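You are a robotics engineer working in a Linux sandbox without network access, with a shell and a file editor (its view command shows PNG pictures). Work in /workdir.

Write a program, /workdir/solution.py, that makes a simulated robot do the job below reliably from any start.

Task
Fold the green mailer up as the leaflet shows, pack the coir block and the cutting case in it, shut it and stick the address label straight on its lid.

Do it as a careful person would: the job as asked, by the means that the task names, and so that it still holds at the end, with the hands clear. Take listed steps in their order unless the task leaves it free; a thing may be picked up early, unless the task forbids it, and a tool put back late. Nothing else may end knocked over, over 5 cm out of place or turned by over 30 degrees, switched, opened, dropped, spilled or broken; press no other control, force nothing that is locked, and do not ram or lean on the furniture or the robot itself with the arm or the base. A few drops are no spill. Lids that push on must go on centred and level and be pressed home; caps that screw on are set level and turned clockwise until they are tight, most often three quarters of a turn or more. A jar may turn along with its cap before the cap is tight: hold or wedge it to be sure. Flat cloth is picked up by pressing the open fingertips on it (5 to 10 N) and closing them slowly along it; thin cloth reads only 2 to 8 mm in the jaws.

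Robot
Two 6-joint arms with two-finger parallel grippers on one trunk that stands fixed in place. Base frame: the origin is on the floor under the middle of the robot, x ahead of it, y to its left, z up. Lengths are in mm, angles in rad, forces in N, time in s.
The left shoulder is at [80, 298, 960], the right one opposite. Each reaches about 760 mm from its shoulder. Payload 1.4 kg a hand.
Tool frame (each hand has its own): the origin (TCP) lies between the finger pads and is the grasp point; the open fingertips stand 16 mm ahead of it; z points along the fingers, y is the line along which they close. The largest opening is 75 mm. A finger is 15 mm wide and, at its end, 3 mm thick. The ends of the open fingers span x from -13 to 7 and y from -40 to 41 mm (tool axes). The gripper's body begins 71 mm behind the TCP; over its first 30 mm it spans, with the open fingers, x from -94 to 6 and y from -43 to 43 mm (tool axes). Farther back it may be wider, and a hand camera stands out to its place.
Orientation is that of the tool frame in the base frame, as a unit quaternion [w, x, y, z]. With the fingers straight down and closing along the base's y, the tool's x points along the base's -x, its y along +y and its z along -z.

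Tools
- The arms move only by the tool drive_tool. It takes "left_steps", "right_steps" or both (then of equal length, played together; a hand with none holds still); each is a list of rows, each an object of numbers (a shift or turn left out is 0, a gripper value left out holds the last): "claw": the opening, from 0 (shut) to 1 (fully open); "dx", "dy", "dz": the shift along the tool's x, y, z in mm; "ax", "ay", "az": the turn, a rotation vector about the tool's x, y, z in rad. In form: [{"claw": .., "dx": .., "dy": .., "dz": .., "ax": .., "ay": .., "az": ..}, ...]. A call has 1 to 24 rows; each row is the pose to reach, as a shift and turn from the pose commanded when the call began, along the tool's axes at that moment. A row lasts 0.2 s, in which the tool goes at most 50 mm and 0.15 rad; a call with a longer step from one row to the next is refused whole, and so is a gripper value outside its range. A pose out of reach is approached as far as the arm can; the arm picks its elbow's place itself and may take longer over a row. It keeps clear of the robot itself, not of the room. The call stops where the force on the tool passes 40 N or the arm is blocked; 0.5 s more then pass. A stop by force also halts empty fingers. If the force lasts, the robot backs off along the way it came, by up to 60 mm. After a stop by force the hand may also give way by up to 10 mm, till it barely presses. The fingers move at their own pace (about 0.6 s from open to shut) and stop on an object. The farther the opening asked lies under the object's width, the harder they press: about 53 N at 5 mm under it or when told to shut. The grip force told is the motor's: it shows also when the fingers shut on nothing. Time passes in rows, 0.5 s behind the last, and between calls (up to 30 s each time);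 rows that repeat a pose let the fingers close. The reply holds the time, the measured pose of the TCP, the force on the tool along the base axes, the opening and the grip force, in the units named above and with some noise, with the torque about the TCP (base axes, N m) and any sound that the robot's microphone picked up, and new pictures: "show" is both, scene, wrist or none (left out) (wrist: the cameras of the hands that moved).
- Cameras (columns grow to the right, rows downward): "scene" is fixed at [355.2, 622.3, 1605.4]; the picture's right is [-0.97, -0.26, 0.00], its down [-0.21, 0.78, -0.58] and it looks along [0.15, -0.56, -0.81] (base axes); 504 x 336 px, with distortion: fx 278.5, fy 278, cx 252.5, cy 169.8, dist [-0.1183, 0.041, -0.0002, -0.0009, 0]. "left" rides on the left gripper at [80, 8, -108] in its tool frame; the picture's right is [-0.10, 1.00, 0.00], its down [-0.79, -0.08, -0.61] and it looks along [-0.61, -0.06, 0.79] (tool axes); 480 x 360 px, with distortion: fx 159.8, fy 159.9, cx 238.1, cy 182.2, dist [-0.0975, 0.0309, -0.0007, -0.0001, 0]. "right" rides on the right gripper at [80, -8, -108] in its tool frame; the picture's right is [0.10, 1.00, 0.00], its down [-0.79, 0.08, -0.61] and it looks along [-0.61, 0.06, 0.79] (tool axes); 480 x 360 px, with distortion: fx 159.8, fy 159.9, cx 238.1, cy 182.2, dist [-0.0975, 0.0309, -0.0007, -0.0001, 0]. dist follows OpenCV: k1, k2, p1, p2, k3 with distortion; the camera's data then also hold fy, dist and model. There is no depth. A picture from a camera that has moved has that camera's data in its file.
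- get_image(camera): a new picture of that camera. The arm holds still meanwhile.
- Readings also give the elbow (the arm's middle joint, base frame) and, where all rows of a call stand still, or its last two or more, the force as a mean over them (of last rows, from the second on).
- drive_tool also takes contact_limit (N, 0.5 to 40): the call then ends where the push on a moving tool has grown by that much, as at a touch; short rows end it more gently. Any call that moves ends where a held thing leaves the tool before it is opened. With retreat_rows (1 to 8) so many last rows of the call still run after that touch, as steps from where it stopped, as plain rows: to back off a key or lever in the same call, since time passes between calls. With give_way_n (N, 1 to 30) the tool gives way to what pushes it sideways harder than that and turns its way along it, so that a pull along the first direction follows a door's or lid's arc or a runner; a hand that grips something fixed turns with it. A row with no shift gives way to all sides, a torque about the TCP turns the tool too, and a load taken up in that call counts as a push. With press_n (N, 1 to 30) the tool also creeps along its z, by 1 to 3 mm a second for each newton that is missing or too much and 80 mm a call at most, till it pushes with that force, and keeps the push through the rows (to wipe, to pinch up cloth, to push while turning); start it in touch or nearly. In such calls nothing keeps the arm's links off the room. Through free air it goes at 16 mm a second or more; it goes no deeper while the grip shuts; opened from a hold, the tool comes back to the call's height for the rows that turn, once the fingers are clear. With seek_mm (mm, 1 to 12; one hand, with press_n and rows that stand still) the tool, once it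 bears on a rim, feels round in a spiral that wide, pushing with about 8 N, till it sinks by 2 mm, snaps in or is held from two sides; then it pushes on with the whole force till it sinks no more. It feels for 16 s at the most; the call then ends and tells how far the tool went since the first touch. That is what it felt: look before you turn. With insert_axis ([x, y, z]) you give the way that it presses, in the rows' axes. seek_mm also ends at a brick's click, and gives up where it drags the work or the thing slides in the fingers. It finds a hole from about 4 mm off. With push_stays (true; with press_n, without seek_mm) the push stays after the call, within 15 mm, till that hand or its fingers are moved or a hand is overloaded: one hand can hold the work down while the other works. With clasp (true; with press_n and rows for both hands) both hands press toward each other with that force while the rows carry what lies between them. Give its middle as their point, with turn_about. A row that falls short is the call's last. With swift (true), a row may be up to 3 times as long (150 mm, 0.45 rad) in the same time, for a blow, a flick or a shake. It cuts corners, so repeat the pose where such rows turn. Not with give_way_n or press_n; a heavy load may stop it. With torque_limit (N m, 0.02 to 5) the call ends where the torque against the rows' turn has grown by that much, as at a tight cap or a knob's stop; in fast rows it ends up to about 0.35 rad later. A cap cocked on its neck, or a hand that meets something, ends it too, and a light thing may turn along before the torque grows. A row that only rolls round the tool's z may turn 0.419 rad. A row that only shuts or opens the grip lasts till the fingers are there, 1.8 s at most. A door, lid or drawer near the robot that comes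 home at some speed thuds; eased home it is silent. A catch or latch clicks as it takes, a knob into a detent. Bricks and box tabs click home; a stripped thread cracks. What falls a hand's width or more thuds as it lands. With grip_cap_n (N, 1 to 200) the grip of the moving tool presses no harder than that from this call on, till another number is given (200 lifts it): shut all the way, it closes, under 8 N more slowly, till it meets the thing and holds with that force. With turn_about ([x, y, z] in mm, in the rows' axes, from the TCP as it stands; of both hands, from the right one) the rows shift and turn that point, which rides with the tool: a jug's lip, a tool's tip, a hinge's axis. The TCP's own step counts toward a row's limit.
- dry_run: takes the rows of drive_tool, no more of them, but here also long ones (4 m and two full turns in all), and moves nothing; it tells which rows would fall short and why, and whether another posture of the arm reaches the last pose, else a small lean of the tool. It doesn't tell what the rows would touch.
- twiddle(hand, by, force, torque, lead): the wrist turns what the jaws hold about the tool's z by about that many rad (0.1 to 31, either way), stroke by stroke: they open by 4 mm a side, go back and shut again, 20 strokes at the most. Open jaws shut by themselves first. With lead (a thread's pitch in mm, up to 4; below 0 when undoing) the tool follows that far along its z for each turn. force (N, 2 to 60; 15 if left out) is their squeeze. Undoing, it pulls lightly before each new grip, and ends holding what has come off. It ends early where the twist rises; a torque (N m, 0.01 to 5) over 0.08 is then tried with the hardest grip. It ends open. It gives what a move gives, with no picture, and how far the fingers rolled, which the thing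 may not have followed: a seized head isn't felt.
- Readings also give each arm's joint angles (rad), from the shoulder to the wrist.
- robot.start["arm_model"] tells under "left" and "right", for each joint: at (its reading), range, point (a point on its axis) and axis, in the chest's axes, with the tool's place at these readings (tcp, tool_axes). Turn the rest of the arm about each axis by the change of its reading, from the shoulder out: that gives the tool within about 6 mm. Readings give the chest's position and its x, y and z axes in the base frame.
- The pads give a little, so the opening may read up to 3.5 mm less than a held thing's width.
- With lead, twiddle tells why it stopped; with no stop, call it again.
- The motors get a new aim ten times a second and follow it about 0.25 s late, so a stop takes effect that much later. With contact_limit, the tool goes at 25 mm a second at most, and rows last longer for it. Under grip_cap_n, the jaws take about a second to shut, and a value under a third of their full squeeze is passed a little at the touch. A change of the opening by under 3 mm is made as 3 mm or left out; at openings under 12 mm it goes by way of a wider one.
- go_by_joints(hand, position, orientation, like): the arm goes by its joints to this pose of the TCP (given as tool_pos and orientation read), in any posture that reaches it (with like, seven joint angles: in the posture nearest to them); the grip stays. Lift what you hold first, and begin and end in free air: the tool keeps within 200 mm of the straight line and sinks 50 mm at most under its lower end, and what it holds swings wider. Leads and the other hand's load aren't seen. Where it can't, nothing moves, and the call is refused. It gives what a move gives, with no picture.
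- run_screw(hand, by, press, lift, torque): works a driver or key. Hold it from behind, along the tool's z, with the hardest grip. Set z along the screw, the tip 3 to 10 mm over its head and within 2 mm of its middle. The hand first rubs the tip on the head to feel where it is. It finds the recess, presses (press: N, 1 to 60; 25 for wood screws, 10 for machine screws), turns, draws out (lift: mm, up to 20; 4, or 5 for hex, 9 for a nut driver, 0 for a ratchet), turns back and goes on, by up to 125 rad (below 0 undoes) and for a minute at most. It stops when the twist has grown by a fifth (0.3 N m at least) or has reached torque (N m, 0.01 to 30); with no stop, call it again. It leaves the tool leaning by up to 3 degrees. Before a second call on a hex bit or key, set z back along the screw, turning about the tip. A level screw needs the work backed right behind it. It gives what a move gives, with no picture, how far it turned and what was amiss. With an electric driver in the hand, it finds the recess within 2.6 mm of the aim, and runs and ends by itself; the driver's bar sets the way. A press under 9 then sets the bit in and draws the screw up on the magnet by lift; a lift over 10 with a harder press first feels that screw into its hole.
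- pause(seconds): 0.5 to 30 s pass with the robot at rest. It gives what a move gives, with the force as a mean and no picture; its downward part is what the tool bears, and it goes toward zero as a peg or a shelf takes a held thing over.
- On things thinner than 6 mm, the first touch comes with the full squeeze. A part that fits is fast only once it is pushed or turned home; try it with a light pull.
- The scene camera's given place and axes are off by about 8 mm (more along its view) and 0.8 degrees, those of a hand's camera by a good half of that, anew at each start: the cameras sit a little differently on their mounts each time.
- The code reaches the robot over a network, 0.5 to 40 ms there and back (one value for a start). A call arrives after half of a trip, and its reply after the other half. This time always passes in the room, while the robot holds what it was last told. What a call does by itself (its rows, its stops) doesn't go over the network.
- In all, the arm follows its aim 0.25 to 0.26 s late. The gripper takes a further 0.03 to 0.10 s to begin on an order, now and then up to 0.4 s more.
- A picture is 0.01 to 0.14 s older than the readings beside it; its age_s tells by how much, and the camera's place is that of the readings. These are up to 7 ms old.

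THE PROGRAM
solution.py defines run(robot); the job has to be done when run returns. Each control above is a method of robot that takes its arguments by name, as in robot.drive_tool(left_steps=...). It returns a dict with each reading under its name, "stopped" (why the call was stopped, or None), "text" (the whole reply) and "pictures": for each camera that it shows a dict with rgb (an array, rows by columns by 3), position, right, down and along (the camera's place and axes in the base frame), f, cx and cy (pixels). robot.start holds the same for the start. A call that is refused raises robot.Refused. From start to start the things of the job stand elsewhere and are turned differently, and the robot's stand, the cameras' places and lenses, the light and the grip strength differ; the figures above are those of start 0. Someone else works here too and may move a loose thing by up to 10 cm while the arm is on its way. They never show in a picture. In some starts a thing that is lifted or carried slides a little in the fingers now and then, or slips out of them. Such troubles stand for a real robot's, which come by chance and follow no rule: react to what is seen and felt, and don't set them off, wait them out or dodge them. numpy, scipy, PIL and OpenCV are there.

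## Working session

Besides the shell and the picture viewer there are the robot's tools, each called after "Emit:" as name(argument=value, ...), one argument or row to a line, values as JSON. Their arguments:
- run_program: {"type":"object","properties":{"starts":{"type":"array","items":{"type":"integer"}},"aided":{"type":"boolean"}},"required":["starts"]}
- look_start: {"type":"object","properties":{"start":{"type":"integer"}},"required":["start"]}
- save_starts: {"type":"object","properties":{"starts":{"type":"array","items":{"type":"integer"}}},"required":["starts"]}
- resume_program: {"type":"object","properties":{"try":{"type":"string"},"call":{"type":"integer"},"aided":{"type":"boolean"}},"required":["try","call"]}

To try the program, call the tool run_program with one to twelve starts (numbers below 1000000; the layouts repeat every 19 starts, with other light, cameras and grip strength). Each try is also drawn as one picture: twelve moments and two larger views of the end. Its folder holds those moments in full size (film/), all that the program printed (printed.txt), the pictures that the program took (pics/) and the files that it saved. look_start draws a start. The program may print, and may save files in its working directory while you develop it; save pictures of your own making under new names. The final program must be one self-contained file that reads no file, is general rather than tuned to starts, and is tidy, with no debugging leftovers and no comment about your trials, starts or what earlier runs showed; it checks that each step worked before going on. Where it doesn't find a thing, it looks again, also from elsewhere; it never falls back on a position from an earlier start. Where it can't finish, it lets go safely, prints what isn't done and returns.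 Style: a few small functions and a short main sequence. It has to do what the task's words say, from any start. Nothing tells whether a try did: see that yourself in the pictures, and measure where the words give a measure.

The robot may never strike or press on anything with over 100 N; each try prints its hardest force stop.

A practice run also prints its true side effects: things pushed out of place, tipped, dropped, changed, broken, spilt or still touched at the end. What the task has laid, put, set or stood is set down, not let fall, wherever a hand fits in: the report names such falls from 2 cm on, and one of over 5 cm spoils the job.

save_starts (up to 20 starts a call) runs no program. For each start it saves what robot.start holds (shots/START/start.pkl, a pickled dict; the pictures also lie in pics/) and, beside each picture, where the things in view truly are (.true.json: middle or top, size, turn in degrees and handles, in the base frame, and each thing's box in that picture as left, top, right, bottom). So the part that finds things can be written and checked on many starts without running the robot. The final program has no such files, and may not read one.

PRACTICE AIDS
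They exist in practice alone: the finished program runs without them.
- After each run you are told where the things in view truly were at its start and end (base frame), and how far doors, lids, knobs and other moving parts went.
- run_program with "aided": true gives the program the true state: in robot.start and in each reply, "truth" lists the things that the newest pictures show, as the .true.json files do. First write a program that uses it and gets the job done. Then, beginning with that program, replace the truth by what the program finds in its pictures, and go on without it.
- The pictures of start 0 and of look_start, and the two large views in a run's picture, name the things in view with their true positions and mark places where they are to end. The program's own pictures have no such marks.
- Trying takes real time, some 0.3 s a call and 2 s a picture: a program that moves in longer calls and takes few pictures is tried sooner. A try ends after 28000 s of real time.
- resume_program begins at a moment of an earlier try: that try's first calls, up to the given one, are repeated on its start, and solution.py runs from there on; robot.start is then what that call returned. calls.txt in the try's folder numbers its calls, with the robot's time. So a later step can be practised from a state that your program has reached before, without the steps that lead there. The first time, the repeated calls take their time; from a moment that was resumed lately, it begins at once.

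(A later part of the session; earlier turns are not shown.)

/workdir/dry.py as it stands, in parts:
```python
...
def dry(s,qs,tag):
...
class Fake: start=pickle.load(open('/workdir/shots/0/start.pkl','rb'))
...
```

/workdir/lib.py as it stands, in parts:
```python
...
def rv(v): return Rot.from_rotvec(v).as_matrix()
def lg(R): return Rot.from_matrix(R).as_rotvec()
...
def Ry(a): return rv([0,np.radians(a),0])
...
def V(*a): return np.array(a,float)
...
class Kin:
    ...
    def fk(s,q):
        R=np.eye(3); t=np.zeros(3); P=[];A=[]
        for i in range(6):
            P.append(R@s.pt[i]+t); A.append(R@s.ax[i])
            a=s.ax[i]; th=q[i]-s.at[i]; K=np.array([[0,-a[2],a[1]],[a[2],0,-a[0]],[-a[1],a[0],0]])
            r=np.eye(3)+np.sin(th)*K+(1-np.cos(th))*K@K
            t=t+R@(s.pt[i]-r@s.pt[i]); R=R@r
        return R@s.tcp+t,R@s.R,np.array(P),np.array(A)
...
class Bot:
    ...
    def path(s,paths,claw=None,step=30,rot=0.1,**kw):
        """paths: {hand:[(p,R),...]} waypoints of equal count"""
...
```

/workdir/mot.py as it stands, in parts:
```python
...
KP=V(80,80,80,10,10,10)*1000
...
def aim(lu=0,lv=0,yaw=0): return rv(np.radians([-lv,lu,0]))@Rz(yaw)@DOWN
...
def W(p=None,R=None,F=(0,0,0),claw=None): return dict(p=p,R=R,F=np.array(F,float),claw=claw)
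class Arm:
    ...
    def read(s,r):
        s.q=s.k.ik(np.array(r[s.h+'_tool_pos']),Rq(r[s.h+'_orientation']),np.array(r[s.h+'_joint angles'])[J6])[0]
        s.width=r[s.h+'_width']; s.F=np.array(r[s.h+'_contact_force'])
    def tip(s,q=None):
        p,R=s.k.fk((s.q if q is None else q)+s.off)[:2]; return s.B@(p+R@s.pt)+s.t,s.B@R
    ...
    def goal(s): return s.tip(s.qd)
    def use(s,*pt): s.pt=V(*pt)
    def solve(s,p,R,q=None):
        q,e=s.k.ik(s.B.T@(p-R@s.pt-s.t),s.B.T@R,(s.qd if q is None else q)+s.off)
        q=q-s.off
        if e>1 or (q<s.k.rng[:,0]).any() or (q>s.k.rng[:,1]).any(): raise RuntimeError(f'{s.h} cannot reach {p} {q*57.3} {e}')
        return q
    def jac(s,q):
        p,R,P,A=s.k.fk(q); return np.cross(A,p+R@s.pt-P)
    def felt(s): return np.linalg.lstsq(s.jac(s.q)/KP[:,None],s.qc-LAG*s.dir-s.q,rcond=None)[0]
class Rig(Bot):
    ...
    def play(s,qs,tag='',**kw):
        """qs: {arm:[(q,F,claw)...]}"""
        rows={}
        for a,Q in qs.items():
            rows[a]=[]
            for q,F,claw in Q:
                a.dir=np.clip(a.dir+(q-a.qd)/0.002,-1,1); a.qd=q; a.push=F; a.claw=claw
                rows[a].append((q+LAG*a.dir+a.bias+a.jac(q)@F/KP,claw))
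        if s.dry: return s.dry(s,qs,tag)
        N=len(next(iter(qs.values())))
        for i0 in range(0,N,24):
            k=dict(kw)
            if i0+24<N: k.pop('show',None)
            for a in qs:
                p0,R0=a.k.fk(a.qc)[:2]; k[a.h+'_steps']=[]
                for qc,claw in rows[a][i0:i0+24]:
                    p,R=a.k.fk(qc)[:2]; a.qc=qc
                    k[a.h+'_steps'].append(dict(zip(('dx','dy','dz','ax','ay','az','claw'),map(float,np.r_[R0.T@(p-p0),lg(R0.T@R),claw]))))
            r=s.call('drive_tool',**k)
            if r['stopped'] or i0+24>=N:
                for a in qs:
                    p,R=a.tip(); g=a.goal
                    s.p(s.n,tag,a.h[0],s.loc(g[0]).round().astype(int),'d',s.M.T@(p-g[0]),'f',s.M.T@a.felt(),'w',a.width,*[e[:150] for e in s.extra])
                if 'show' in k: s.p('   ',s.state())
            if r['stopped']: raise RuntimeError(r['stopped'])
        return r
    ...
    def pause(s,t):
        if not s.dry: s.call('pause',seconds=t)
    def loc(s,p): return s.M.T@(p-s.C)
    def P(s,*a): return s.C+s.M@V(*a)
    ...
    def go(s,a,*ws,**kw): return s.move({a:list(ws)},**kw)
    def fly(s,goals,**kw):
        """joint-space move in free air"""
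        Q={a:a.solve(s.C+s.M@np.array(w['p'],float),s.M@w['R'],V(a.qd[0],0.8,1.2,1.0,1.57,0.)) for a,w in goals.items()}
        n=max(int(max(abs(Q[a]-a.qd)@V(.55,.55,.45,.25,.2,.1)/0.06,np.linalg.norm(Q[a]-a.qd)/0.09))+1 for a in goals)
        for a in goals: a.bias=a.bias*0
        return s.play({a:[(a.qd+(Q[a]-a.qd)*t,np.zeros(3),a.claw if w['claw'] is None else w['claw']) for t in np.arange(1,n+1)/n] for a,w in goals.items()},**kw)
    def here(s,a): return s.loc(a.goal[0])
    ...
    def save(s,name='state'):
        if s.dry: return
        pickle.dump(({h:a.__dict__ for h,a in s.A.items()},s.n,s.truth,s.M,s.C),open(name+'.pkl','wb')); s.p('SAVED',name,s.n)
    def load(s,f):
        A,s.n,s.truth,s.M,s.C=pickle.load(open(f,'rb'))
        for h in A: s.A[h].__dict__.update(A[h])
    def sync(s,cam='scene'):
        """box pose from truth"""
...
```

Emit:
resume_program(
  try="016_start0",
  call=5,
  aided=true,
)

```text
start 0: the program crashed; ended at 33 s after 18 calls; force stops 0; side effects: swap box is still touched; picture: runs/019_start0/film.png
truly, at the start (base frame, mm): green mailer middle [463.0, 121.0, 736.0], turned -82.0 degrees; coir block middle [461.0, 426.0, 743.0], turned -86.0 degrees; green mailer inside top [467.0, 121.0, 738.0], turned -82.0 degrees; cutting case middle [566.0, 416.0, 743.0], turned 76.0 degrees; address label middle [530.0, -239.0, 810.0], turned -115.0 degrees; green mailer right front ear middle [399.0, -3.0, 736.0], turned to -0.0 degrees (shut 90.0, open 0.0); green mailer front wall middle [383.0, 110.0, 736.0], turned to 0.0 degrees (shut 90.0, open 0.0); green mailer right outer wall middle [480.0, -3.0, 736.0], turned to -0.0 degrees (shut 90.0, open 0.0); green mailer left front ear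 middle [369.0, 224.0, 736.0], turned to -0.0 degrees (shut 90.0, open 0.0); green mailer right wall top middle [484.0, -36.0, 736.0], turned to -0.0 degrees (shut 90.0, open 0.0); green mailer right inner wall middle [488.0, -68.0, 736.0], turned to -0.0 degrees (shut 90.0, open 0.0); green mailer left wall top middle [442.0, 278.0, 736.0], turned to -0.0 degrees (shut 90.0, open 0.0); green mailer left inner wall middle [438.0, 310.0, 736.0], turned to -0.0 degrees (shut 90.0, open 0.0); green mailer left outer wall middle [446.0, 245.0, 736.0], turned to -0.0 degrees (shut 90.0, open 0.0); green mailer right back ear middle [557.0, 18.0, 736.0], turned to 0.0 degrees (shut 90.0, open 0.0); green mailer left back ear middle [527.0, 245.0, 736.0], turned to 0.0 degrees (shut 90.0, open 0.0)
truly, at the end (base frame, mm): green mailer middle [445.0, 103.0, 736.0], turned -89.0 degrees; coir block middle [461.0, 426.0, 743.0], turned -86.0 degrees; green mailer inside top [449.0, 103.0, 738.0], turned -89.0 degrees; cutting case middle [566.0, 416.0, 743.0], turned 76.0 degrees; green mailer right outer wall middle [449.0, -23.0, 737.0], turned to 0.0 degrees (shut 90.0, open 0.0); green mailer right back ear middle [528.0, -10.0, 737.0], turned to 0.0 degrees (shut 90.0, open 0.0); green mailer right wall top middle [449.0, -56.0, 737.0], turned to 0.1 degrees (shut 90.0, open 0.0); green mailer back wall middle [526.0, 105.0, 736.0], turned to 0.0 degrees (shut 90.0, open 0.0); green mailer right inner wall middle [450.0, -88.0, 737.0], turned to -0.0 degrees (shut 90.0, open 0.0); green mailer right front ear middle [369.0, -14.0, 737.0], turned to 0.0 degrees (shut 90.0, open 0.0); green mailer left lid wing middle [603.0, 213.0, 737.0], turned to 0.7 degrees (shut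 90.0, open 0.0); green mailer right lid wing middle [609.0, 1.0, 737.0], turned to 0.0 degrees (shut 90.0, open 0.0); green mailer front wall middle [365.0, 101.0, 737.0], turned to 0.0 degrees (shut 90.0, open 0.0); green mailer left back ear middle [522.0, 220.0, 737.0], turned to 0.0 degrees (shut 90.0, open 0.0); green mailer lid middle [606.0, 107.0, 737.0], turned to -0.0 degrees (shut 90.0, open 0.0); green mailer left wall top middle [441.0, 261.0, 737.0], turned to 0.2 degrees (shut 90.0, open 0.0)
truly, parts that move: green mailer right front ear turns from 90 (shut) to 0 (open) degrees: -0 at the start, -0 to -0 on the way, 0 at the end; green mailer front wall turns from 90 (shut) to 0 (open) degrees: 0 at the start, 0 to 0 on the way, 0 at the end; green mailer right outer wall turns from 90 (shut) to 0 (open) degrees: -0 at the start, -0 to -0 on the way, 0 at the end; green mailer left front ear turns from 90 (shut) to 0 (open) degrees: -0 at the start, -0 to -0 on the way, 0 at the end; green mailer right wall top turns from 90 (shut) to 0 (open) degrees: -0 at the start, -0 to 0.1 on the way, 0.1 at the end; green mailer right inner wall turns from 90 (shut) to 0 (open) degrees: -0 at the start, -0 to -0 on the way, -0 at the end; green mailer left wall top turns from 90 (shut) to 0 (open) degrees: -0 at the start, -0 to 3.3 on the way, 0.2 at the end; green mailer left inner wall turns from 90 (shut) to 0 (open) degrees: -0 at the start, -0 to 2.9 on the way, 0.4 at the end
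Traceback (most recent call last):
  File "solution.py", line 22, in run
    pry(b,L,(75,140,0),(0,1,0),(0,92.4,1.5),aim(-5,15),4,1.5,(10,20,30,40,50))
    ~~~^^^^^^^^^^^^^^^^^^^^^^^^^^^^^^^^^^^^^^^^^^^^^^^^^^^^^^^^^^^^^^^^^^^^^^^
  File "solution.py", line 7, in pry
    b.fly({a:W(e+out*10+(0,0,50),T,claw=0)},tag='over')
    ~~~~~^^^^^^^^^^^^^^^^^^^^^^^^^^^^^^^^^^^^^^^^^^^^^^
  File "/workdir/mot.py", line 96, in fly
    return s.play({a:[(a.qd+(Q[a]-a.qd)*t,np.zeros(3),a.claw if w['claw'] is None else w['claw']) for t in np.arange(1,n+1)/n] for a,w in goals.items()},**kw)
           ~~~~~~^^^^^^^^^^^^^^^^^^^^^^^^^^^^^^^^^^^^^^^^^^^^^^^^^^^^^^^^^^^^^^^^^^^^^^^^^^^^^^^^^^^^^^^^^^^^^^^^^^^^^^^^^^^^^^^^^^^^^^^^^^^^^^^^^^^^^^^^^^^^^
  File "/workdir/mot.py", line 57, in play
    r=s.call('drive_tool',**k)
  File "/workdir/lib.py", line 48, in call
    r=getattr(s.r,name)(**kw); s.n+=1; s.take(r)
Refused: row 1 steps farther than a row can; nothing moved
```

```bash
cd /workdir; ./ll
```

```text
/workdir/runs/019_start0
6 hold r [35 -80 3] d [-7.1 -2.7 -5.9] f [0. -0.2 -19. ] w 0.0
7 pic scene | box [444.0, 103.0, 736.0] -88.0 tilt 0
sync [443.8 103. 735. ] 2.3
8 over l [25 231 50] d [-1. 0.2 -0.5] f [0.1 -0.2 0.3] w 0.0
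9 down l [25 226 0] d [-0.4 0.4 -0.6] f [-0.1 0.1 -1.7] w 0.0
10 in l [25 222 0] d [-0.9 -2.4 0.5] f [-0.1 -3.5 -0.5] w 0.0
11 arc7 l [25 221 15] d [-1.1 -3. 0.8] f [0.1 -3.5 0.5] w 0.0
 Linner:3 Lwall top:3 Louter:4 | box [444.0, 103.0, 736.0] -88.0 tilt 0
12 arc13 l [25 219 28] d [-3.6 -20.7 3.6] f [0.3 -0.9 0.1] w 0.0
 | box [444.0, 103.0, 736.0] -88.0 tilt 0
13 off l [25 229 28] d [-0.3 -1.2 1.8] f [0.2 0.5 -0.9] w 0.0
 | box [444.0, 103.0, 736.0] -88.0 tilt 0
14 l [25 229 110] d [-0.7 -1.2 0.7] f [0.2 0.4 -0.4] w 0.0
15 pic scene | box [444.0, 103.0, 736.0] -88.0 tilt 0
sync [443.8 102.9 735. ] 2.3
16 over l [165 147 50] d [3.3 1.2 3.7] f [0.4 -0.4 -0.9] w 0.0
17 down l [165 142 0] d [-3. 1.7 1.5] f [0.8 -0.6 -3.1] w 0.0
18 in l [165 137 0] d [-0.8 -5.2 2.3] f [-0.1 -3.3 -0.9] w 0.0
19 arc10 l [165 136 9] d [-1.7 -20. 1.7] f [-0.4 -1.3 1.5] w 0.0
 Llid wing:1 | box [445.0, 103.0, 736.0] -89.0 tilt 0
20 off l [165 146 9] d [1.2 -1.5 1.6] f [0.3 0.5 -0.6] w 0.0
 Llid wing:1 | box [445.0, 103.0, 736.0] -89.0 tilt 0
21 l [165 146 110] d [-1.3 -0.5 -1.4] f [0.2 0.6 -0. ] w 0.0
22 pic scene Llid wing:1 | box [445.0, 103.0, 736.0] -89.0 tilt 0
sync [445.3 102.7 735. ] 1.7
```

```bash
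cd /workdir; python3 - <<'E'
s=open('mot.py').read()
s=s.replace("""        N=len(next(iter(qs.values())))
        for i0 in range(0,N,24):
            k=dict(kw)
            if i0+24<N: k.pop('show',None)
            for a in qs:
                p0,R0=a.k.fk(a.qc)[:2]; k""","""        fine={a:[] for a in qs}; prev={a:a.qc for a in qs}
        for i in range(len(next(iter(qs.values())))):
            n=1
            for a in qs:
                (p0,R0),(p1,R1)=a.k.fk(prev[a])[:2],a.k.fk(rows[a][i][0])[:2]
                n=max(n,int(max(np.linalg.norm(p1-p0)/46,np.linalg.norm(lg(R0.T@R1))/0.14))+1)
            for a in qs:
                q,c=rows[a][i]; fine[a]+=[(prev[a]+(q-prev[a])*(j+1)/n,c) for j in range(n)]; prev[a]=q
        rows=fine; N=len(next(iter(rows.values())))
        for i0 in range(0,N,24):
            k=dict(kw)
            if i0+24<N: k.pop('show',None)
            for a in qs:
                p0,R0=a.k.fk(a.qc)[:2]; k""")
open('mot.py','w').write(s)
E
cat > solution.py <<'E'
import sys
sys.path.insert(0,'/workdir')
from mot import *
def pry(b,a,e,out,H,T,N,Tn,angs,follow=0.0):
    e=V(*e); out=V(*out); H=V(*H); ax=np.cross(out,[0,0,1])
    a.use(0,0,16); e=e+out*2.5
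    b.fly({a:W(e+out*10+(0,0,50),T,claw=0)},tag='over')
    b.go(a,W(e+out*5+(0,0,6)),W(e+out*5,F=(0,0,-2)),step=10,tag='down')
    b.go(a,W(e,F=(0,0,-1)),W(F=-out*3+(0,0,-1)),W(F=-out*N+(0,0,-1)),W(F=-out*N+(0,0,-.5)),step=3,tag='in')
    for t in angs:
        Q=rv(ax*np.radians(t))
        b.go(a,W(H+Q@(e-H),rv(ax*np.radians(t*follow))@T,F=Q@(-out*N+(0,0,Tn))),step=4,tag=f'arc{t}',show='wrist')
        if (b.M.T@(a.tip()[0]-a.goal[0]))@out<-25: break
    b.go(a,W(b.here(a)+out*10),tag='off',show='wrist')
def wedge(b,a,s):
    a.use(0,37.5,16); T=aim(0,52); H=V(s*51.5,0,1.5)
    b.go(a,W((s*97,160,40),T,claw=1),W((s*97,150,4)),tag='out')
    b.go(a,W((s*97,110,3.5)),W((s*97,96,3)),W(F=(0,-4,0)),step=10,tag='wedge',show='wrist')
    for t in (4,10,20,30,40):
        Q=Ry(-s*t)
        b.go(a,W(H+Q@(V(s*97,96,3)-H),Ry(-s*t*0.7)@T,F=Q@V(0,-5,5)),step=4,tag=f'lift{t}',show='wrist')
    b.go(a,W(F=(0,0,0)),W(b.here(a)+(0,50,10)),tag='off',show='both')
def run(robot):
    b=Rig(robot); b.load('/workdir/runs/016_start0/s1.pkl'); L,R=b.L,b.R
    b.go(R,W((35,0,40),aim(-15,-30)),W((35,0,3)),W(F=(0,0,-22)),tag='hold'); b.sync()
    pry(b,L,(75,140,0),(0,1,0),(0,92.4,1.5),aim(-5,15),7,2,(10,20,30,40))
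    b.save('s1')
    wedge(b,L,1)
    b.save()
E
./dry.py
```

```text
hold       gap   58 | r [35  0  3] low 44 margin 55(j1) q [37 63 67 18 73 36]
over       gap   71 | l [ 75 152  50] low 112 margin 38(j3) q [-2 52 71 50 72  6]
down       gap  103 | l [ 75 148   0] low 62 margin 40(j3) q [-2 57 74 42 72  7]
in         gap   99 | l [ 75 143   0] low 62 margin 46(j3) q [-1 57 74 42 73  7]
arc10      gap  100 | l [ 75 142   9] low 65 margin 45(j3) q [-1 56 74 43 73  7]
arc20      gap  103 | l [ 75 140  17] low 74 margin 44(j3) q [-1 55 73 44 73  8]
arc30      gap  101 | l [ 75 137  25] low 82 margin 43(j3) q [ 0 54 73 45 73  8]
arc40      gap   98 | l [ 75 132  33] low 90 margin 42(j3) q [ 0 53 73 46 73  9]
off        gap  100 | l [ 75 142  33] low 95 margin 41(j3) q [-1 53 73 47 73  7]
out        gap   84 | l [ 97 150   4] low 47 margin 13(j3) q [-10  79  37  71  36  -7]
wedge      gap   49 | l [97 96  3] low 46 margin 20(j3) q [-4 73 49 57 35  3]
lift4      gap   49 | l [97 96  6] low 47 margin 33(j4) q [-4 69 56 51 35  3]
lift10     gap   48 | l [96 96 11] low 51 margin 33(j4) q [-4 64 66 43 35  3]
lift20     gap   46 | l [94 96 18] low 56 margin 33(j4) q [-4 56 79 30 35  3]
lift30     gap   41 | l [90 96 26] low 61 margin 33(j4) q [-4 50 90 18 35  3]
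lift40     gap   38 | l [85 96 32] low 59 margin 33(j4) q [ -4  45 101   6  35   3]
off        gap   38 | l [ 85 146  42] low 59 margin 30(j4) q [-11  45  96  19  32  -8]
```

Emit:
resume_program(
  try="016_start0",
  call=5,
  aided=true,
)

```text
start 0: the program crashed; ended at 14 s after 1 calls; force stops 0; side effects: swap box is still touched; picture: runs/020_start0/film.png
truly, at the start (base frame, mm): green mailer middle [463.0, 121.0, 736.0], turned -82.0 degrees; coir block middle [461.0, 426.0, 743.0], turned -86.0 degrees; green mailer inside top [467.0, 121.0, 738.0], turned -82.0 degrees; cutting case middle [566.0, 416.0, 743.0], turned 76.0 degrees; address label middle [530.0, -239.0, 810.0], turned -115.0 degrees; green mailer right front ear middle [399.0, -3.0, 736.0], turned to -0.0 degrees (shut 90.0, open 0.0); green mailer front wall middle [383.0, 110.0, 736.0], turned to 0.0 degrees (shut 90.0, open 0.0); green mailer right outer wall middle [480.0, -3.0, 736.0], turned to -0.0 degrees (shut 90.0, open 0.0); green mailer left front ear middle [369.0, 224.0, 736.0], turned to -0.0 degrees (shut 90.0, open 0.0); green mailer right wall top middle [484.0, -36.0, 736.0], turned to -0.0 degrees (shut 90.0, open 0.0); green mailer right inner wall middle [488.0, -68.0, 736.0], turned to -0.0 degrees (shut 90.0, open 0.0); green mailer left wall top middle [442.0, 278.0, 736.0], turned to -0.0 degrees (shut 90.0, open 0.0); green mailer left inner wall middle [438.0, 310.0, 736.0], turned to -0.0 degrees (shut 90.0, open 0.0); green mailer left outer wall middle [446.0, 245.0, 736.0], turned to -0.0 degrees (shut 90.0, open 0.0); green mailer right back ear middle [557.0, 18.0, 736.0], turned to 0.0 degrees (shut 90.0, open 0.0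); green mailer left back ear middle [527.0, 245.0, 736.0], turned to 0.0 degrees (shut 90.0, open 0.0)
truly, at the end (base frame, mm): green mailer middle [444.0, 104.0, 736.0], turned -88.0 degrees; coir block middle [461.0, 426.0, 743.0], turned -86.0 degrees; green mailer inside top [448.0, 104.0, 738.0], turned -88.0 degrees; cutting case middle [566.0, 416.0, 743.0], turned 76.0 degrees; address label middle [530.0, -239.0, 810.0], turned -115.0 degrees; green mailer back wall middle [525.0, 107.0, 736.0], turned to 0.0 degrees (shut 90.0, open 0.0); green mailer front wall middle [363.0, 100.0, 737.0], turned to 0.0 degrees (shut 90.0, open 0.0); green mailer right back ear middle [528.0, -8.0, 737.0], turned to 0.0 degrees (shut 90.0, open 0.0); green mailer right outer wall middle [449.0, -22.0, 737.0], turned to 0.0 degrees (shut 90.0, open 0.0); green mailer left outer wall middle [439.0, 229.0, 737.0], turned to 0.0 degrees (shut 90.0, open 0.0); green mailer lid middle [604.0, 111.0, 737.0], turned to 0.0 degrees (shut 90.0, open 0.0); green mailer left back ear middle [519.0, 222.0, 737.0], turned to 0.0 degrees (shut 90.0, open 0.0); green mailer left wall top middle [437.0, 262.0, 737.0], turned to -0.0 degrees (shut 90.0, open 0.0); green mailer left front ear middle [360.0, 215.0, 737.0], turned to 0.0 degrees (shut 90.0, open 0.0); green mailer right wall top middle [451.0, -55.0, 737.0], turned to 0.1 degrees (shut 90.0, open 0.0); green mailer right front ear middle [369.0, -15.0, 737.0], turned to 0.0 degrees (shut 90.0, open 0.0)
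truly, parts that move: green mailer right front ear turns from 90 (shut) to 0 (open) degrees: -0 at the start, -0 to -0 on the way, 0 at the end; green mailer front wall turns from 90 (shut) to 0 (open) degrees: 0 at the start, 0 to 0 on the way, 0 at the end; green mailer right outer wall turns from 90 (shut) to 0 (open) degrees: -0 at the start, -0 to -0 on the way, 0 at the end; green mailer left front ear turns from 90 (shut) to 0 (open) degrees: -0 at the start, -0 to -0 on the way, 0 at the end; green mailer right wall top turns from 90 (shut) to 0 (open) degrees: -0 at the start, -0 to 0.1 on the way, 0.1 at the end; green mailer right inner wall turns from 90 (shut) to 0 (open) degrees: -0 at the start, -0 to -0 on the way, -0 at the end; green mailer left wall top turns from 90 (shut) to 0 (open) degrees: -0 at the start, -0 to -0 on the way, -0 at the end; green mailer left inner wall turns from 90 (shut) to 0 (open) degrees: -0 at the start, -0 to -0 on the way, -0 at the end
Traceback (most recent call last):
  File "solution.py", line 25, in run
    b.go(R,W((35,0,40),aim(-15,-30)),W((35,0,3)),W(F=(0,0,-22)),tag='hold'); b.sync()
    ~~~~^^^^^^^^^^^^^^^^^^^^^^^^^^^^^^^^^^^^^^^^^^^^^^^^^^^^^^^^^^^^^^^^^^^
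  File "/workdir/mot.py", line 98, in go
    def go(s,a,*ws,**kw): return s.move({a:list(ws)},**kw)
                                 ~~~~~~^^^^^^^^^^^^^^^^^^^
  File "/workdir/mot.py", line 97, in move
    return s.play(qs,**kw)
           ~~~~~~^^^^^^^^^
  File "/workdir/mot.py", line 71, in play
    if r['stopped']: raise RuntimeError(r['stopped'])
                     ^^^^^^^^^^^^^^^^^^^^^^^^^^^^^^^^
RuntimeError: stopped in row 16 (right hand): the arm was blocked (hand on something outside); the commanded pose is now the measured one
```

```bash
cd /workdir; ./ll
```

```text
/workdir/runs/020_start0
6 hold r [35 0 3] d [-2.1 0.9 1.7] f [0.3 -0.5 -22.7] w 0.0 stops so far: 1 stopped in row 16 (right hand): the arm was blocked (hand on something outside); the commanded pose is now the measured one
```

```bash
cd /workdir; cat > tmp/t4.py <<'E'
import sys; sys.path.insert(0,'/workdir')
from dry import *
os.chdir('/workdir/tmp'); b=Rig(Fake()); b.load('/workdir/runs/016_start0/s1.pkl')
for a,p,T,F in ((b.R,(35,0,3),aim(-15,-30),(0,0,-22)),(b.R,(40,-80,3),aim(-10,-25),(0,0,-25)),(b.R,(35,0,3),aim(-15,-20),(0,0,-22)),(b.R,(35,0,3),aim(-25,-15),(0,0,-22)),(b.R,(35,0,3),aim(-20,-20),(0,0,-18)),(b.L,(-110,50,0),aim(-3,10,-90),(7,0,0)),(b.L,(75,140,0),aim(-5,15),(0,-7,0))):
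    q=a.solve(b.P(*p),b.M@T); dq=a.jac(q)@V(*F)/KP
    (p0,R0),(p1,R1)=a.k.fk(q)[:2],a.k.fk(q+dq)[:2]; print(p1-p0,np.linalg.norm(p1-p0).round(),np.degrees(np.linalg.norm(lg(R1@R0.T))).round(),(dq*1000).round())
E
python3 tmp/t4.py; tail -3 runs/020*/calls.txt
```

```text
[ -82.3  -92.1 -116.7] 170.0 27.0 [  0. 154.  89. 218. 145. -50.]
[ -78.7  -78.7 -105. ] 153.0 24.0 [  0. 161.  89. 147. 180. -49.]
[ -74.8  -84.6 -108.9] 157.0 25.0 [  0. 155.  88. 175. 101. -35.]
[ -90.3  -92.3 -109.8] 169.0 27.0 [  0. 156.  92. 226.  30. -26.]
[-68.4 -73.5 -94.8] 138.0 22.0 [  0. 127.  74. 176.  64. -28.]
[ 57.2 -14.6  19.5] 62.0 13.0 [ -14.  -17.  -35. -156.   66.  -31.]
[ -4.4 -37.6   8.1] 39.0 7.0 [  40.    0.    0.    2. -121.   29.]
4 9.5 s drive_tool
5 9.5 s get_image
6 13.8 s drive_tool
```

```bash
cd /workdir
python3 - <<'E'
s=open('solution.py').read()
s=s.replace("b.go(R,W((35,0,40),aim(-15,-30)),W((35,0,3)),W(F=(0,0,-22)),tag='hold')","b.go(R,W((35,0,40),aim(-15,-22)),W((35,0,3)),W(F=(0,0,-16)),W(F=(0,2.5,-16)),tag='hold')")
open('solution.py','w').write(s)
s=open('mot.py').read()
s=s.replace("'f',s.M.T@a.felt(),","'f',s.M.T@a.felt(),*(('F',s.M.T@a.F) if np.linalg.norm(a.push)>6 else ()),")
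open('mot.py','w').write(s)
E
```

```text
(no output)
```

Emit:
resume_program(
  try="016_start0",
  call=5,
  aided=true,
)

```text
start 0: the program ran to its end; ended at 35 s after 17 calls; force stops 0; side effects: swap box is still touched; picture: runs/021_start0/film.png
truly, at the start (base frame, mm): green mailer middle [463.0, 121.0, 736.0], turned -82.0 degrees; coir block middle [461.0, 426.0, 743.0], turned -86.0 degrees; green mailer inside top [467.0, 121.0, 738.0], turned -82.0 degrees; cutting case middle [566.0, 416.0, 743.0], turned 76.0 degrees; address label middle [530.0, -239.0, 810.0], turned -115.0 degrees; green mailer right front ear middle [399.0, -3.0, 736.0], turned to -0.0 degrees (shut 90.0, open 0.0); green mailer front wall middle [383.0, 110.0, 736.0], turned to 0.0 degrees (shut 90.0, open 0.0); green mailer right outer wall middle [480.0, -3.0, 736.0], turned to -0.0 degrees (shut 90.0, open 0.0); green mailer left front ear middle [369.0, 224.0, 736.0], turned to -0.0 degrees (shut 90.0, open 0.0); green mailer right wall top middle [484.0, -36.0, 736.0], turned to -0.0 degrees (shut 90.0, open 0.0); green mailer right inner wall middle [488.0, -68.0, 736.0], turned to -0.0 degrees (shut 90.0, open 0.0); green mailer left wall top middle [442.0, 278.0, 736.0], turned to -0.0 degrees (shut 90.0, open 0.0); green mailer left inner wall middle [438.0, 310.0, 736.0], turned to -0.0 degrees (shut 90.0, open 0.0); green mailer left outer wall middle [446.0, 245.0, 736.0], turned to -0.0 degrees (shut 90.0, open 0.0); green mailer right back ear middle [557.0, 18.0, 736.0], turned to 0.0 degrees (shut 90.0, open 0.0); green mailer left back ear middle [527.0, 245.0, 736.0], turned to 0.0 degrees (shut 90.0, open 0.0)
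truly, at the end (base frame, mm): green mailer middle [444.0, 103.0, 736.0], turned -88.0 degrees; coir block middle [461.0, 426.0, 743.0], turned -86.0 degrees; green mailer inside top [448.0, 103.0, 738.0], turned -88.0 degrees; cutting case middle [566.0, 416.0, 743.0], turned 76.0 degrees; address label middle [530.0, -239.0, 810.0], turned -115.0 degrees; green mailer back wall middle [525.0, 107.0, 736.0], turned to 0.0 degrees (shut 90.0, open 0.0); green mailer left back ear middle [518.0, 221.0, 738.0], turned to 2.9 degrees (shut 90.0, open 0.0); green mailer left outer wall middle [438.0, 228.0, 737.0], turned to 0.0 degrees (shut 90.0, open 0.0); green mailer left wall top middle [437.0, 261.0, 737.0], turned to -0.0 degrees (shut 90.0, open 0.0); green mailer front wall middle [363.0, 100.0, 737.0], turned to 0.0 degrees (shut 90.0, open 0.0); green mailer left inner wall middle [436.0, 293.0, 737.0], turned to -0.0 degrees (shut 90.0, open 0.0); green mailer right back ear middle [528.0, -8.0, 737.0], turned to 0.0 degrees (shut 90.0, open 0.0); green mailer left lid wing middle [600.0, 216.0, 737.0], turned to 0.0 degrees (shut 90.0, open 0.0); green mailer right outer wall middle [449.0, -22.0, 737.0], turned to 0.0 degrees (shut 90.0, open 0.0); green mailer lid middle [604.0, 110.0, 736.0], turned to 0.0 degrees (shut 90.0, open 0.0); green mailer right wall top middle [451.0, -55.0, 737.0], turned to 0.1 degrees (shut 90.0, open 0.0)
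truly, parts that move: green mailer right front ear turns from 90 (shut) to 0 (open) degrees: -0 at the start, -0 to -0 on the way, 0 at the end; green mailer front wall turns from 90 (shut) to 0 (open) degrees: 0 at the start, 0 to 0 on the way, 0 at the end; green mailer right outer wall turns from 90 (shut) to 0 (open) degrees: -0 at the start, -0 to -0 on the way, 0 at the end; green mailer left front ear turns from 90 (shut) to 0 (open) degrees: -0 at the start, -0 to -0 on the way, 0 at the end; green mailer right wall top turns from 90 (shut) to 0 (open) degrees: -0 at the start, -0 to 0.1 on the way, 0.1 at the end; green mailer right inner wall turns from 90 (shut) to 0 (open) degrees: -0 at the start, -0 to -0 on the way, -0 at the end; green mailer left wall top turns from 90 (shut) to 0 (open) degrees: -0 at the start, -0 to -0 on the way, -0 at the end; green mailer left inner wall turns from 90 (shut) to 0 (open) degrees: -0 at the start, -0 to -0 on the way, -0 at the end
```

```bash
cd /workdir; ./ll
```

```text
/workdir/runs/021_start0
6 hold r [35 0 3] d [-4.7 0.7 -3.5] f [0.1 2.2 -15.3] F [2.3 -2.2 18.3] w 0.0
7 pic scene | box [444.0, 103.0, 736.0] -88.0 tilt 0
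sync [443.8 103. 735. ] 2.3
8 over l [75 152 50] d [-1.3 0.3 0.3] f [-0.1 -0. -0. ] w 0.0
9 down l [75 148 0] d [-1.1 0.6 -0.7] f [-0. 0.1 -1.8] w 0.0
10 in l [75 143 0] d [-2.8 -4.4 0.2] f [0.2 -6.1 -0.5] F [-2.4 6.9 3.2] w 0.0
11 arc10 l [75 142 9] d [-2.3 -4.8 -0.2] f [0.2 -6.2 0.9] F [-0.8 7.3 -3. ] w 0.0
 Lback ear:8 | box [444.0, 103.0, 736.0] -88.0 tilt 0
12 arc20 l [75 140 17] d [-2.2 -4.7 -0.7] f [0.4 -6.3 -0.4] F [1. 6.9 -2.1] w 0.0
 Lback ear:18 | box [444.0, 103.0, 736.0] -88.0 tilt 0
13 arc30 l [75 137 25] d [-6.5 -35.3 0.3] f [0.2 -1. 0.5] F [4.6 -1. -1.4] w 0.0
 Lback ear:3 | box [444.0, 103.0, 736.0] -88.0 tilt 0
14 off l [75 147 25] d [-0. -1.3 -0.7] f [0.1 0.5 0.1] w 0.0
 Lback ear:3 | box [444.0, 103.0, 736.0] -88.0 tilt 0
SAVED s1 14
15 out l [97 150 4] d [-0.5 1.4 -0. ] f [-0.4 -0.2 0.1] w 74.9
16 wedge l [97 96 3] d [3.4 -18.9 10.2] f [-1. -0.4 -0.1] w 74.9
 Lback ear:3 | box [444.0, 103.0, 736.0] -88.0 tilt 0
17 lift4 l [97 96 6] d [-4. -30.8 29.1] f [0.5 -0.1 0.4] F [10.7 3.1 -3.6] w 74.9
 Lback ear:3 | box [444.0, 103.0, 736.0] -88.0 tilt 0
18 lift10 l [96 96 11] d [-6.8 -31.5 27.7] f [0.1 0.2 0.5] F [9.8 2.4 -3.6] w 74.9
 Lback ear:3 | box [444.0, 103.0, 736.0] -88.0 tilt 0
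19 lift20 l [94 96 18] d [-11.8 -31.5 25.6] f [0.1 -0. 0.3] F [7.3 1.6 -3.1] w 74.9
 Lback ear:3 | box [444.0, 103.0, 736.0] -88.0 tilt 0
20 lift30 l [90 96 26] d [-16.7 -31.5 22.1] f [-0.1 -0.1 -0.1] F [4.4 0.4 -1. ] w 74.9
 Lback ear:3 | box [444.0, 103.0, 736.0] -88.0 tilt 0
21 lift40 l [85 96 32] d [-21.7 -30.5 16.6] f [0. -0.5 -0.3] F [6.4 0.9 -3.2] w 74.9
 Lback ear:3 | box [444.0, 103.0, 736.0] -88.0 tilt 0
22 off l [85 146 42] d [0.2 1.6 -1.9] f [0.2 -0.1 0.3] w 74.9
 Lback ear:3 | box [444.0, 103.0, 736.0] -88.0 tilt 0
SAVED state 22
```

```bash
cd /workdir; cat > solution.py <<'E'
import sys
sys.path.insert(0,'/workdir')
from mot import *
def pry(b,a,e,out,H,T,N,Tn,ang,hold=3):
    e=V(*e); out=V(*out); H=V(*H); ax=np.cross(out,[0,0,1])
    a.use(0,13*a.s,16)
    b.go(a,W(e+out*10+(0,0,25),T,claw=0.35),W(e+out*5+(0,0,6)),W(e+out*5,F=(0,0,-2)),step=12,tag='down')
    b.go(a,W(e,F=(0,0,-1)),W(F=-out*3+(0,0,-1)),W(F=-out*N+(0,0,-1)),W(F=-out*N+(0,0,-.5)),step=3,tag='in')
    e=b.loc(a.tip()[0])*abs(out)+e*(1-abs(out))+out*3
    b.go(a,*[W(H+(Q:=rv(ax*np.radians(t)))@(e-H),F=Q@(-out*N+(0,0,Tn))) for t in np.linspace(0,ang,4)[1:]],step=2.5,tag='arc',show='wrist')
    b.pause(hold)
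    b.go(a,W(F=Q@-out*2),W(),W(b.here(a)+out*15),tag='off',show='wrist')
def wedge(b,a,s):
    a.use(0,13,16); T=aim(0,52); H=V(s*51.5,0,1.5)
    b.go(a,W((s*97,160,30),T),W((s*97,150,5)),tag='out')
    b.go(a,W((s*97,125,4.5)),W((s*97,97,3.5)),step=8,tag='wedge',show='wrist')
    b.go(a,W(F=(0,-4,-2)),step=8,tag='wedge',show='wrist')
    for t in (4,10,20,30,40):
        Q=Ry(-s*t)
        b.go(a,W(H+Q@(V(s*97,96,3)-H),Ry(-s*t*0.7)@T,F=Q@V(0,-5,3)),step=4,tag=f'lift{t}',show='wrist')
    b.pause(2)
    b.go(a,W(F=(0,0,0)),W(b.here(a)+(0,50,10)),tag='off',show='both')
def run(robot):
    b=Rig(robot); b.load('/workdir/runs/016_start0/s1.pkl'); L,R=b.L,b.R
    b.go(R,W((35,0,40),aim(-15,-22)),W((35,0,3)),W(F=(0,0,-16)),W(F=(0,2.5,-16)),tag='hold'); b.sync()
    b.fly({L:W((75,150,60),aim(-5,15))})
    pry(b,L,(75,140,0),(0,1,0),(0,92.4,1.5),aim(-5,15),6,1.5,17)
    pry(b,L,(75,140,0),(0,1,0),(0,92.4,1.5),aim(-5,30),3,1.5,32)
    b.save('s1')
    wedge(b,L,1)
    b.save()
E
./dry.py | awk '{print $1,$3}' | tr '\n' ' '
```

```text
hold 52 gap | down 83 in 79 arc 80 off 82 down 93 in 91 arc 83 off 83 out 96 wedge 63 wedge 63 lift4 63 lift10 63 lift20 64 lift30 63 lift40 62 off 62 
```

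Emit:
resume_program(
  try="016_start0",
  call=5,
  aided=true,
)

```text
start 0: the program ran to its end; ended at 51 s after 23 calls; force stops 0; side effects: swap box is still touched; picture: runs/022_start0/film.png
truly, at the start (base frame, mm): green mailer middle [463.0, 121.0, 736.0], turned -82.0 degrees; coir block middle [461.0, 426.0, 743.0], turned -86.0 degrees; green mailer inside top [467.0, 121.0, 738.0], turned -82.0 degrees; cutting case middle [566.0, 416.0, 743.0], turned 76.0 degrees; address label middle [530.0, -239.0, 810.0], turned -115.0 degrees; green mailer right front ear middle [399.0, -3.0, 736.0], turned to -0.0 degrees (shut 90.0, open 0.0); green mailer front wall middle [383.0, 110.0, 736.0], turned to 0.0 degrees (shut 90.0, open 0.0); green mailer right outer wall middle [480.0, -3.0, 736.0], turned to -0.0 degrees (shut 90.0, open 0.0); green mailer left front ear middle [369.0, 224.0, 736.0], turned to -0.0 degrees (shut 90.0, open 0.0); green mailer right wall top middle [484.0, -36.0, 736.0], turned to -0.0 degrees (shut 90.0, open 0.0); green mailer right inner wall middle [488.0, -68.0, 736.0], turned to -0.0 degrees (shut 90.0, open 0.0); green mailer left wall top middle [442.0, 278.0, 736.0], turned to -0.0 degrees (shut 90.0, open 0.0); green mailer left inner wall middle [438.0, 310.0, 736.0], turned to -0.0 degrees (shut 90.0, open 0.0); green mailer left outer wall middle [446.0, 245.0, 736.0], turned to -0.0 degrees (shut 90.0, open 0.0); green mailer right back ear middle [557.0, 18.0, 736.0], turned to 0.0 degrees (shut 90.0, open 0.0); green mailer left back ear middle [527.0, 245.0, 736.0], turned to 0.0 degrees (shut 90.0, open 0.0)
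truly, at the end (base frame, mm): green mailer middle [444.0, 103.0, 736.0], turned -88.0 degrees; coir block middle [461.0, 426.0, 743.0], turned -86.0 degrees; green mailer inside top [448.0, 103.0, 738.0], turned -88.0 degrees; cutting case middle [566.0, 416.0, 743.0], turned 76.0 degrees; address label middle [530.0, -239.0, 810.0], turned -115.0 degrees; green mailer back wall middle [525.0, 107.0, 737.0], turned to 0.4 degrees (shut 90.0, open 0.0); green mailer left back ear middle [518.0, 221.0, 737.0], turned to 0.0 degrees (shut 90.0, open 0.0); green mailer left wall top middle [437.0, 261.0, 737.0], turned to -0.0 degrees (shut 90.0, open 0.0); green mailer left outer wall middle [438.0, 228.0, 737.0], turned to 0.0 degrees (shut 90.0, open 0.0); green mailer left inner wall middle [436.0, 293.0, 737.0], turned to -0.0 degrees (shut 90.0, open 0.0); green mailer left lid wing middle [600.0, 216.0, 737.0], turned to 1.1 degrees (shut 90.0, open 0.0); green mailer front wall middle [363.0, 100.0, 737.0], turned to 0.0 degrees (shut 90.0, open 0.0); green mailer right back ear middle [528.0, -8.0, 737.0], turned to 0.0 degrees (shut 90.0, open 0.0); green mailer right outer wall middle [449.0, -22.0, 737.0], turned to 0.0 degrees (shut 90.0, open 0.0); green mailer lid middle [604.0, 110.0, 737.0], turned to -0.6 degrees (shut 90.0, open 0.0); green mailer right front ear middle [369.0, -15.0, 737.0], turned to 0.0 degrees (shut 90.0, open 0.0)
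truly, parts that move: green mailer right front ear turns from 90 (shut) to 0 (open) degrees: -0 at the start, -0 to -0 on the way, 0 at the end; green mailer front wall turns from 90 (shut) to 0 (open) degrees: 0 at the start, 0 to 0 on the way, 0 at the end; green mailer right outer wall turns from 90 (shut) to 0 (open) degrees: -0 at the start, -0 to -0 on the way, 0 at the end; green mailer left front ear turns from 90 (shut) to 0 (open) degrees: -0 at the start, -0 to -0 on the way, 0 at the end; green mailer right wall top turns from 90 (shut) to 0 (open) degrees: -0 at the start, -0 to 0.1 on the way, 0.1 at the end; green mailer right inner wall turns from 90 (shut) to 0 (open) degrees: -0 at the start, -0 to -0 on the way, -0 at the end; green mailer left wall top turns from 90 (shut) to 0 (open) degrees: -0 at the start, -0 to -0 on the way, -0 at the end; green mailer left inner wall turns from 90 (shut) to 0 (open) degrees: -0 at the start, -0 to -0 on the way, -0 at the end
```

```bash
cd /workdir; ./ll
```

```text
/workdir/runs/022_start0
6 hold r [35 0 3] d [-5.6 1.2 -3.3] f [-0. 2. -15.2] F [2.4 -1.6 18.7] w 0.0
7 pic scene | box [444.0, 103.0, 736.0] -88.0 tilt 0
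sync [443.8 103. 735. ] 2.3
8 l [75 150 60] d [-1.2 0.8 -0.5] f [0.1 0.1 0. ] w 0.0
9 down l [75 145 0] d [-1.5 2.3 -0.4] f [-0.1 -0.2 -1.9] w 25.7
10 in l [75 140 0] d [-2. -3.7 0.4] f [0.2 -5.3 -0.6] F [-3. 5.4 3.3] w 26.4
11 arc l [75 138 14] d [-1.5 -2.6 -2.5] f [0.4 -5.4 0.3] F [5.2 4.5 -3.3] w 26.4
 Lback ear:11 | box [444.0, 103.0, 736.0] -88.0 tilt 0
13 off l [75 153 14] d [-2.2 -0.4 -0.7] f [0.2 0.1 0.1] w 26.1
 | box [444.0, 103.0, 736.0] -88.0 tilt 0
14 down l [75 145 0] d [-1.3 1.5 0.6] f [0.1 -0.4 -2.3] w 25.7
15 in l [75 140 0] d [-0.7 -1.7 1.8] f [-0.2 -2.7 -0.9] w 26.1
16 arc l [75 135 26] d [-3.5 -15. 0.4] f [0.1 -0.1 0.6] w 26.1
 Lback ear:1 | box [444.0, 103.0, 736.0] -88.0 tilt 0
18 off l [75 150 26] d [-0.6 -1.9 -0.6] f [0. 0.7 0.1] w 26.1
 Lback ear:1 | box [444.0, 103.0, 736.0] -88.0 tilt 0
SAVED s1 18
19 out l [97 150 5] d [-7.1 2.6 -2.2] f [1.8 -0.5 -0.5] w 25.7
20 wedge l [97 97 4] d [14.5 9.3 0.1] f [-2.2 -1.6 -0.3] w 26.1
 | box [444.0, 103.0, 736.0] -88.0 tilt 0
21 wedge l [97 97 4] d [14. 4.5 -0.5] f [-3.2 -3.8 -1.4] w 26.1
 | box [444.0, 103.0, 736.0] -88.0 tilt 0
22 lift4 l [97 96 6] d [13.4 4.2 2.7] f [-2.1 -5.6 2.5] w 26.4
 Lback ear:4 Llid wing:1 back:4 | box [444.0, 103.0, 736.0] -88.0 tilt 0
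23 lift10 l [96 96 11] d [14.3 4.3 2.1] f [-3.1 -5.1 2.9] w 26.4
 Lback ear:5 back:7 Llid wing:2 | box [444.0, 103.0, 736.0] -88.0 tilt 0
24 lift20 l [94 96 18] d [15.3 4.4 0.4] f [-3.8 -4.4 3.2] w 26.4
 Lback ear:8 back:12 Llid wing:3 | box [444.0, 103.0, 736.0] -88.0 tilt 0
25 lift30 l [90 96 26] d [-11.1 -22.2 13.9] f [0.7 -1.1 0.1] w 26.1
 Llid wing:1 lid:-1 | box [444.0, 103.0, 736.0] -88.0 tilt 0
26 lift40 l [85 96 32] d [-16. -23.5 12.1] f [0.3 -0.7 -0. ] w 26.1
 Llid wing:1 lid:-1 | box [444.0, 103.0, 736.0] -88.0 tilt 0
28 off l [85 146 42] d [-0.7 0.6 -0.3] f [-0.3 -0. 0.1] w 26.1
 Llid wing:1 lid:-1 | box [444.0, 103.0, 736.0] -88.0 tilt 0
SAVED state 28
```

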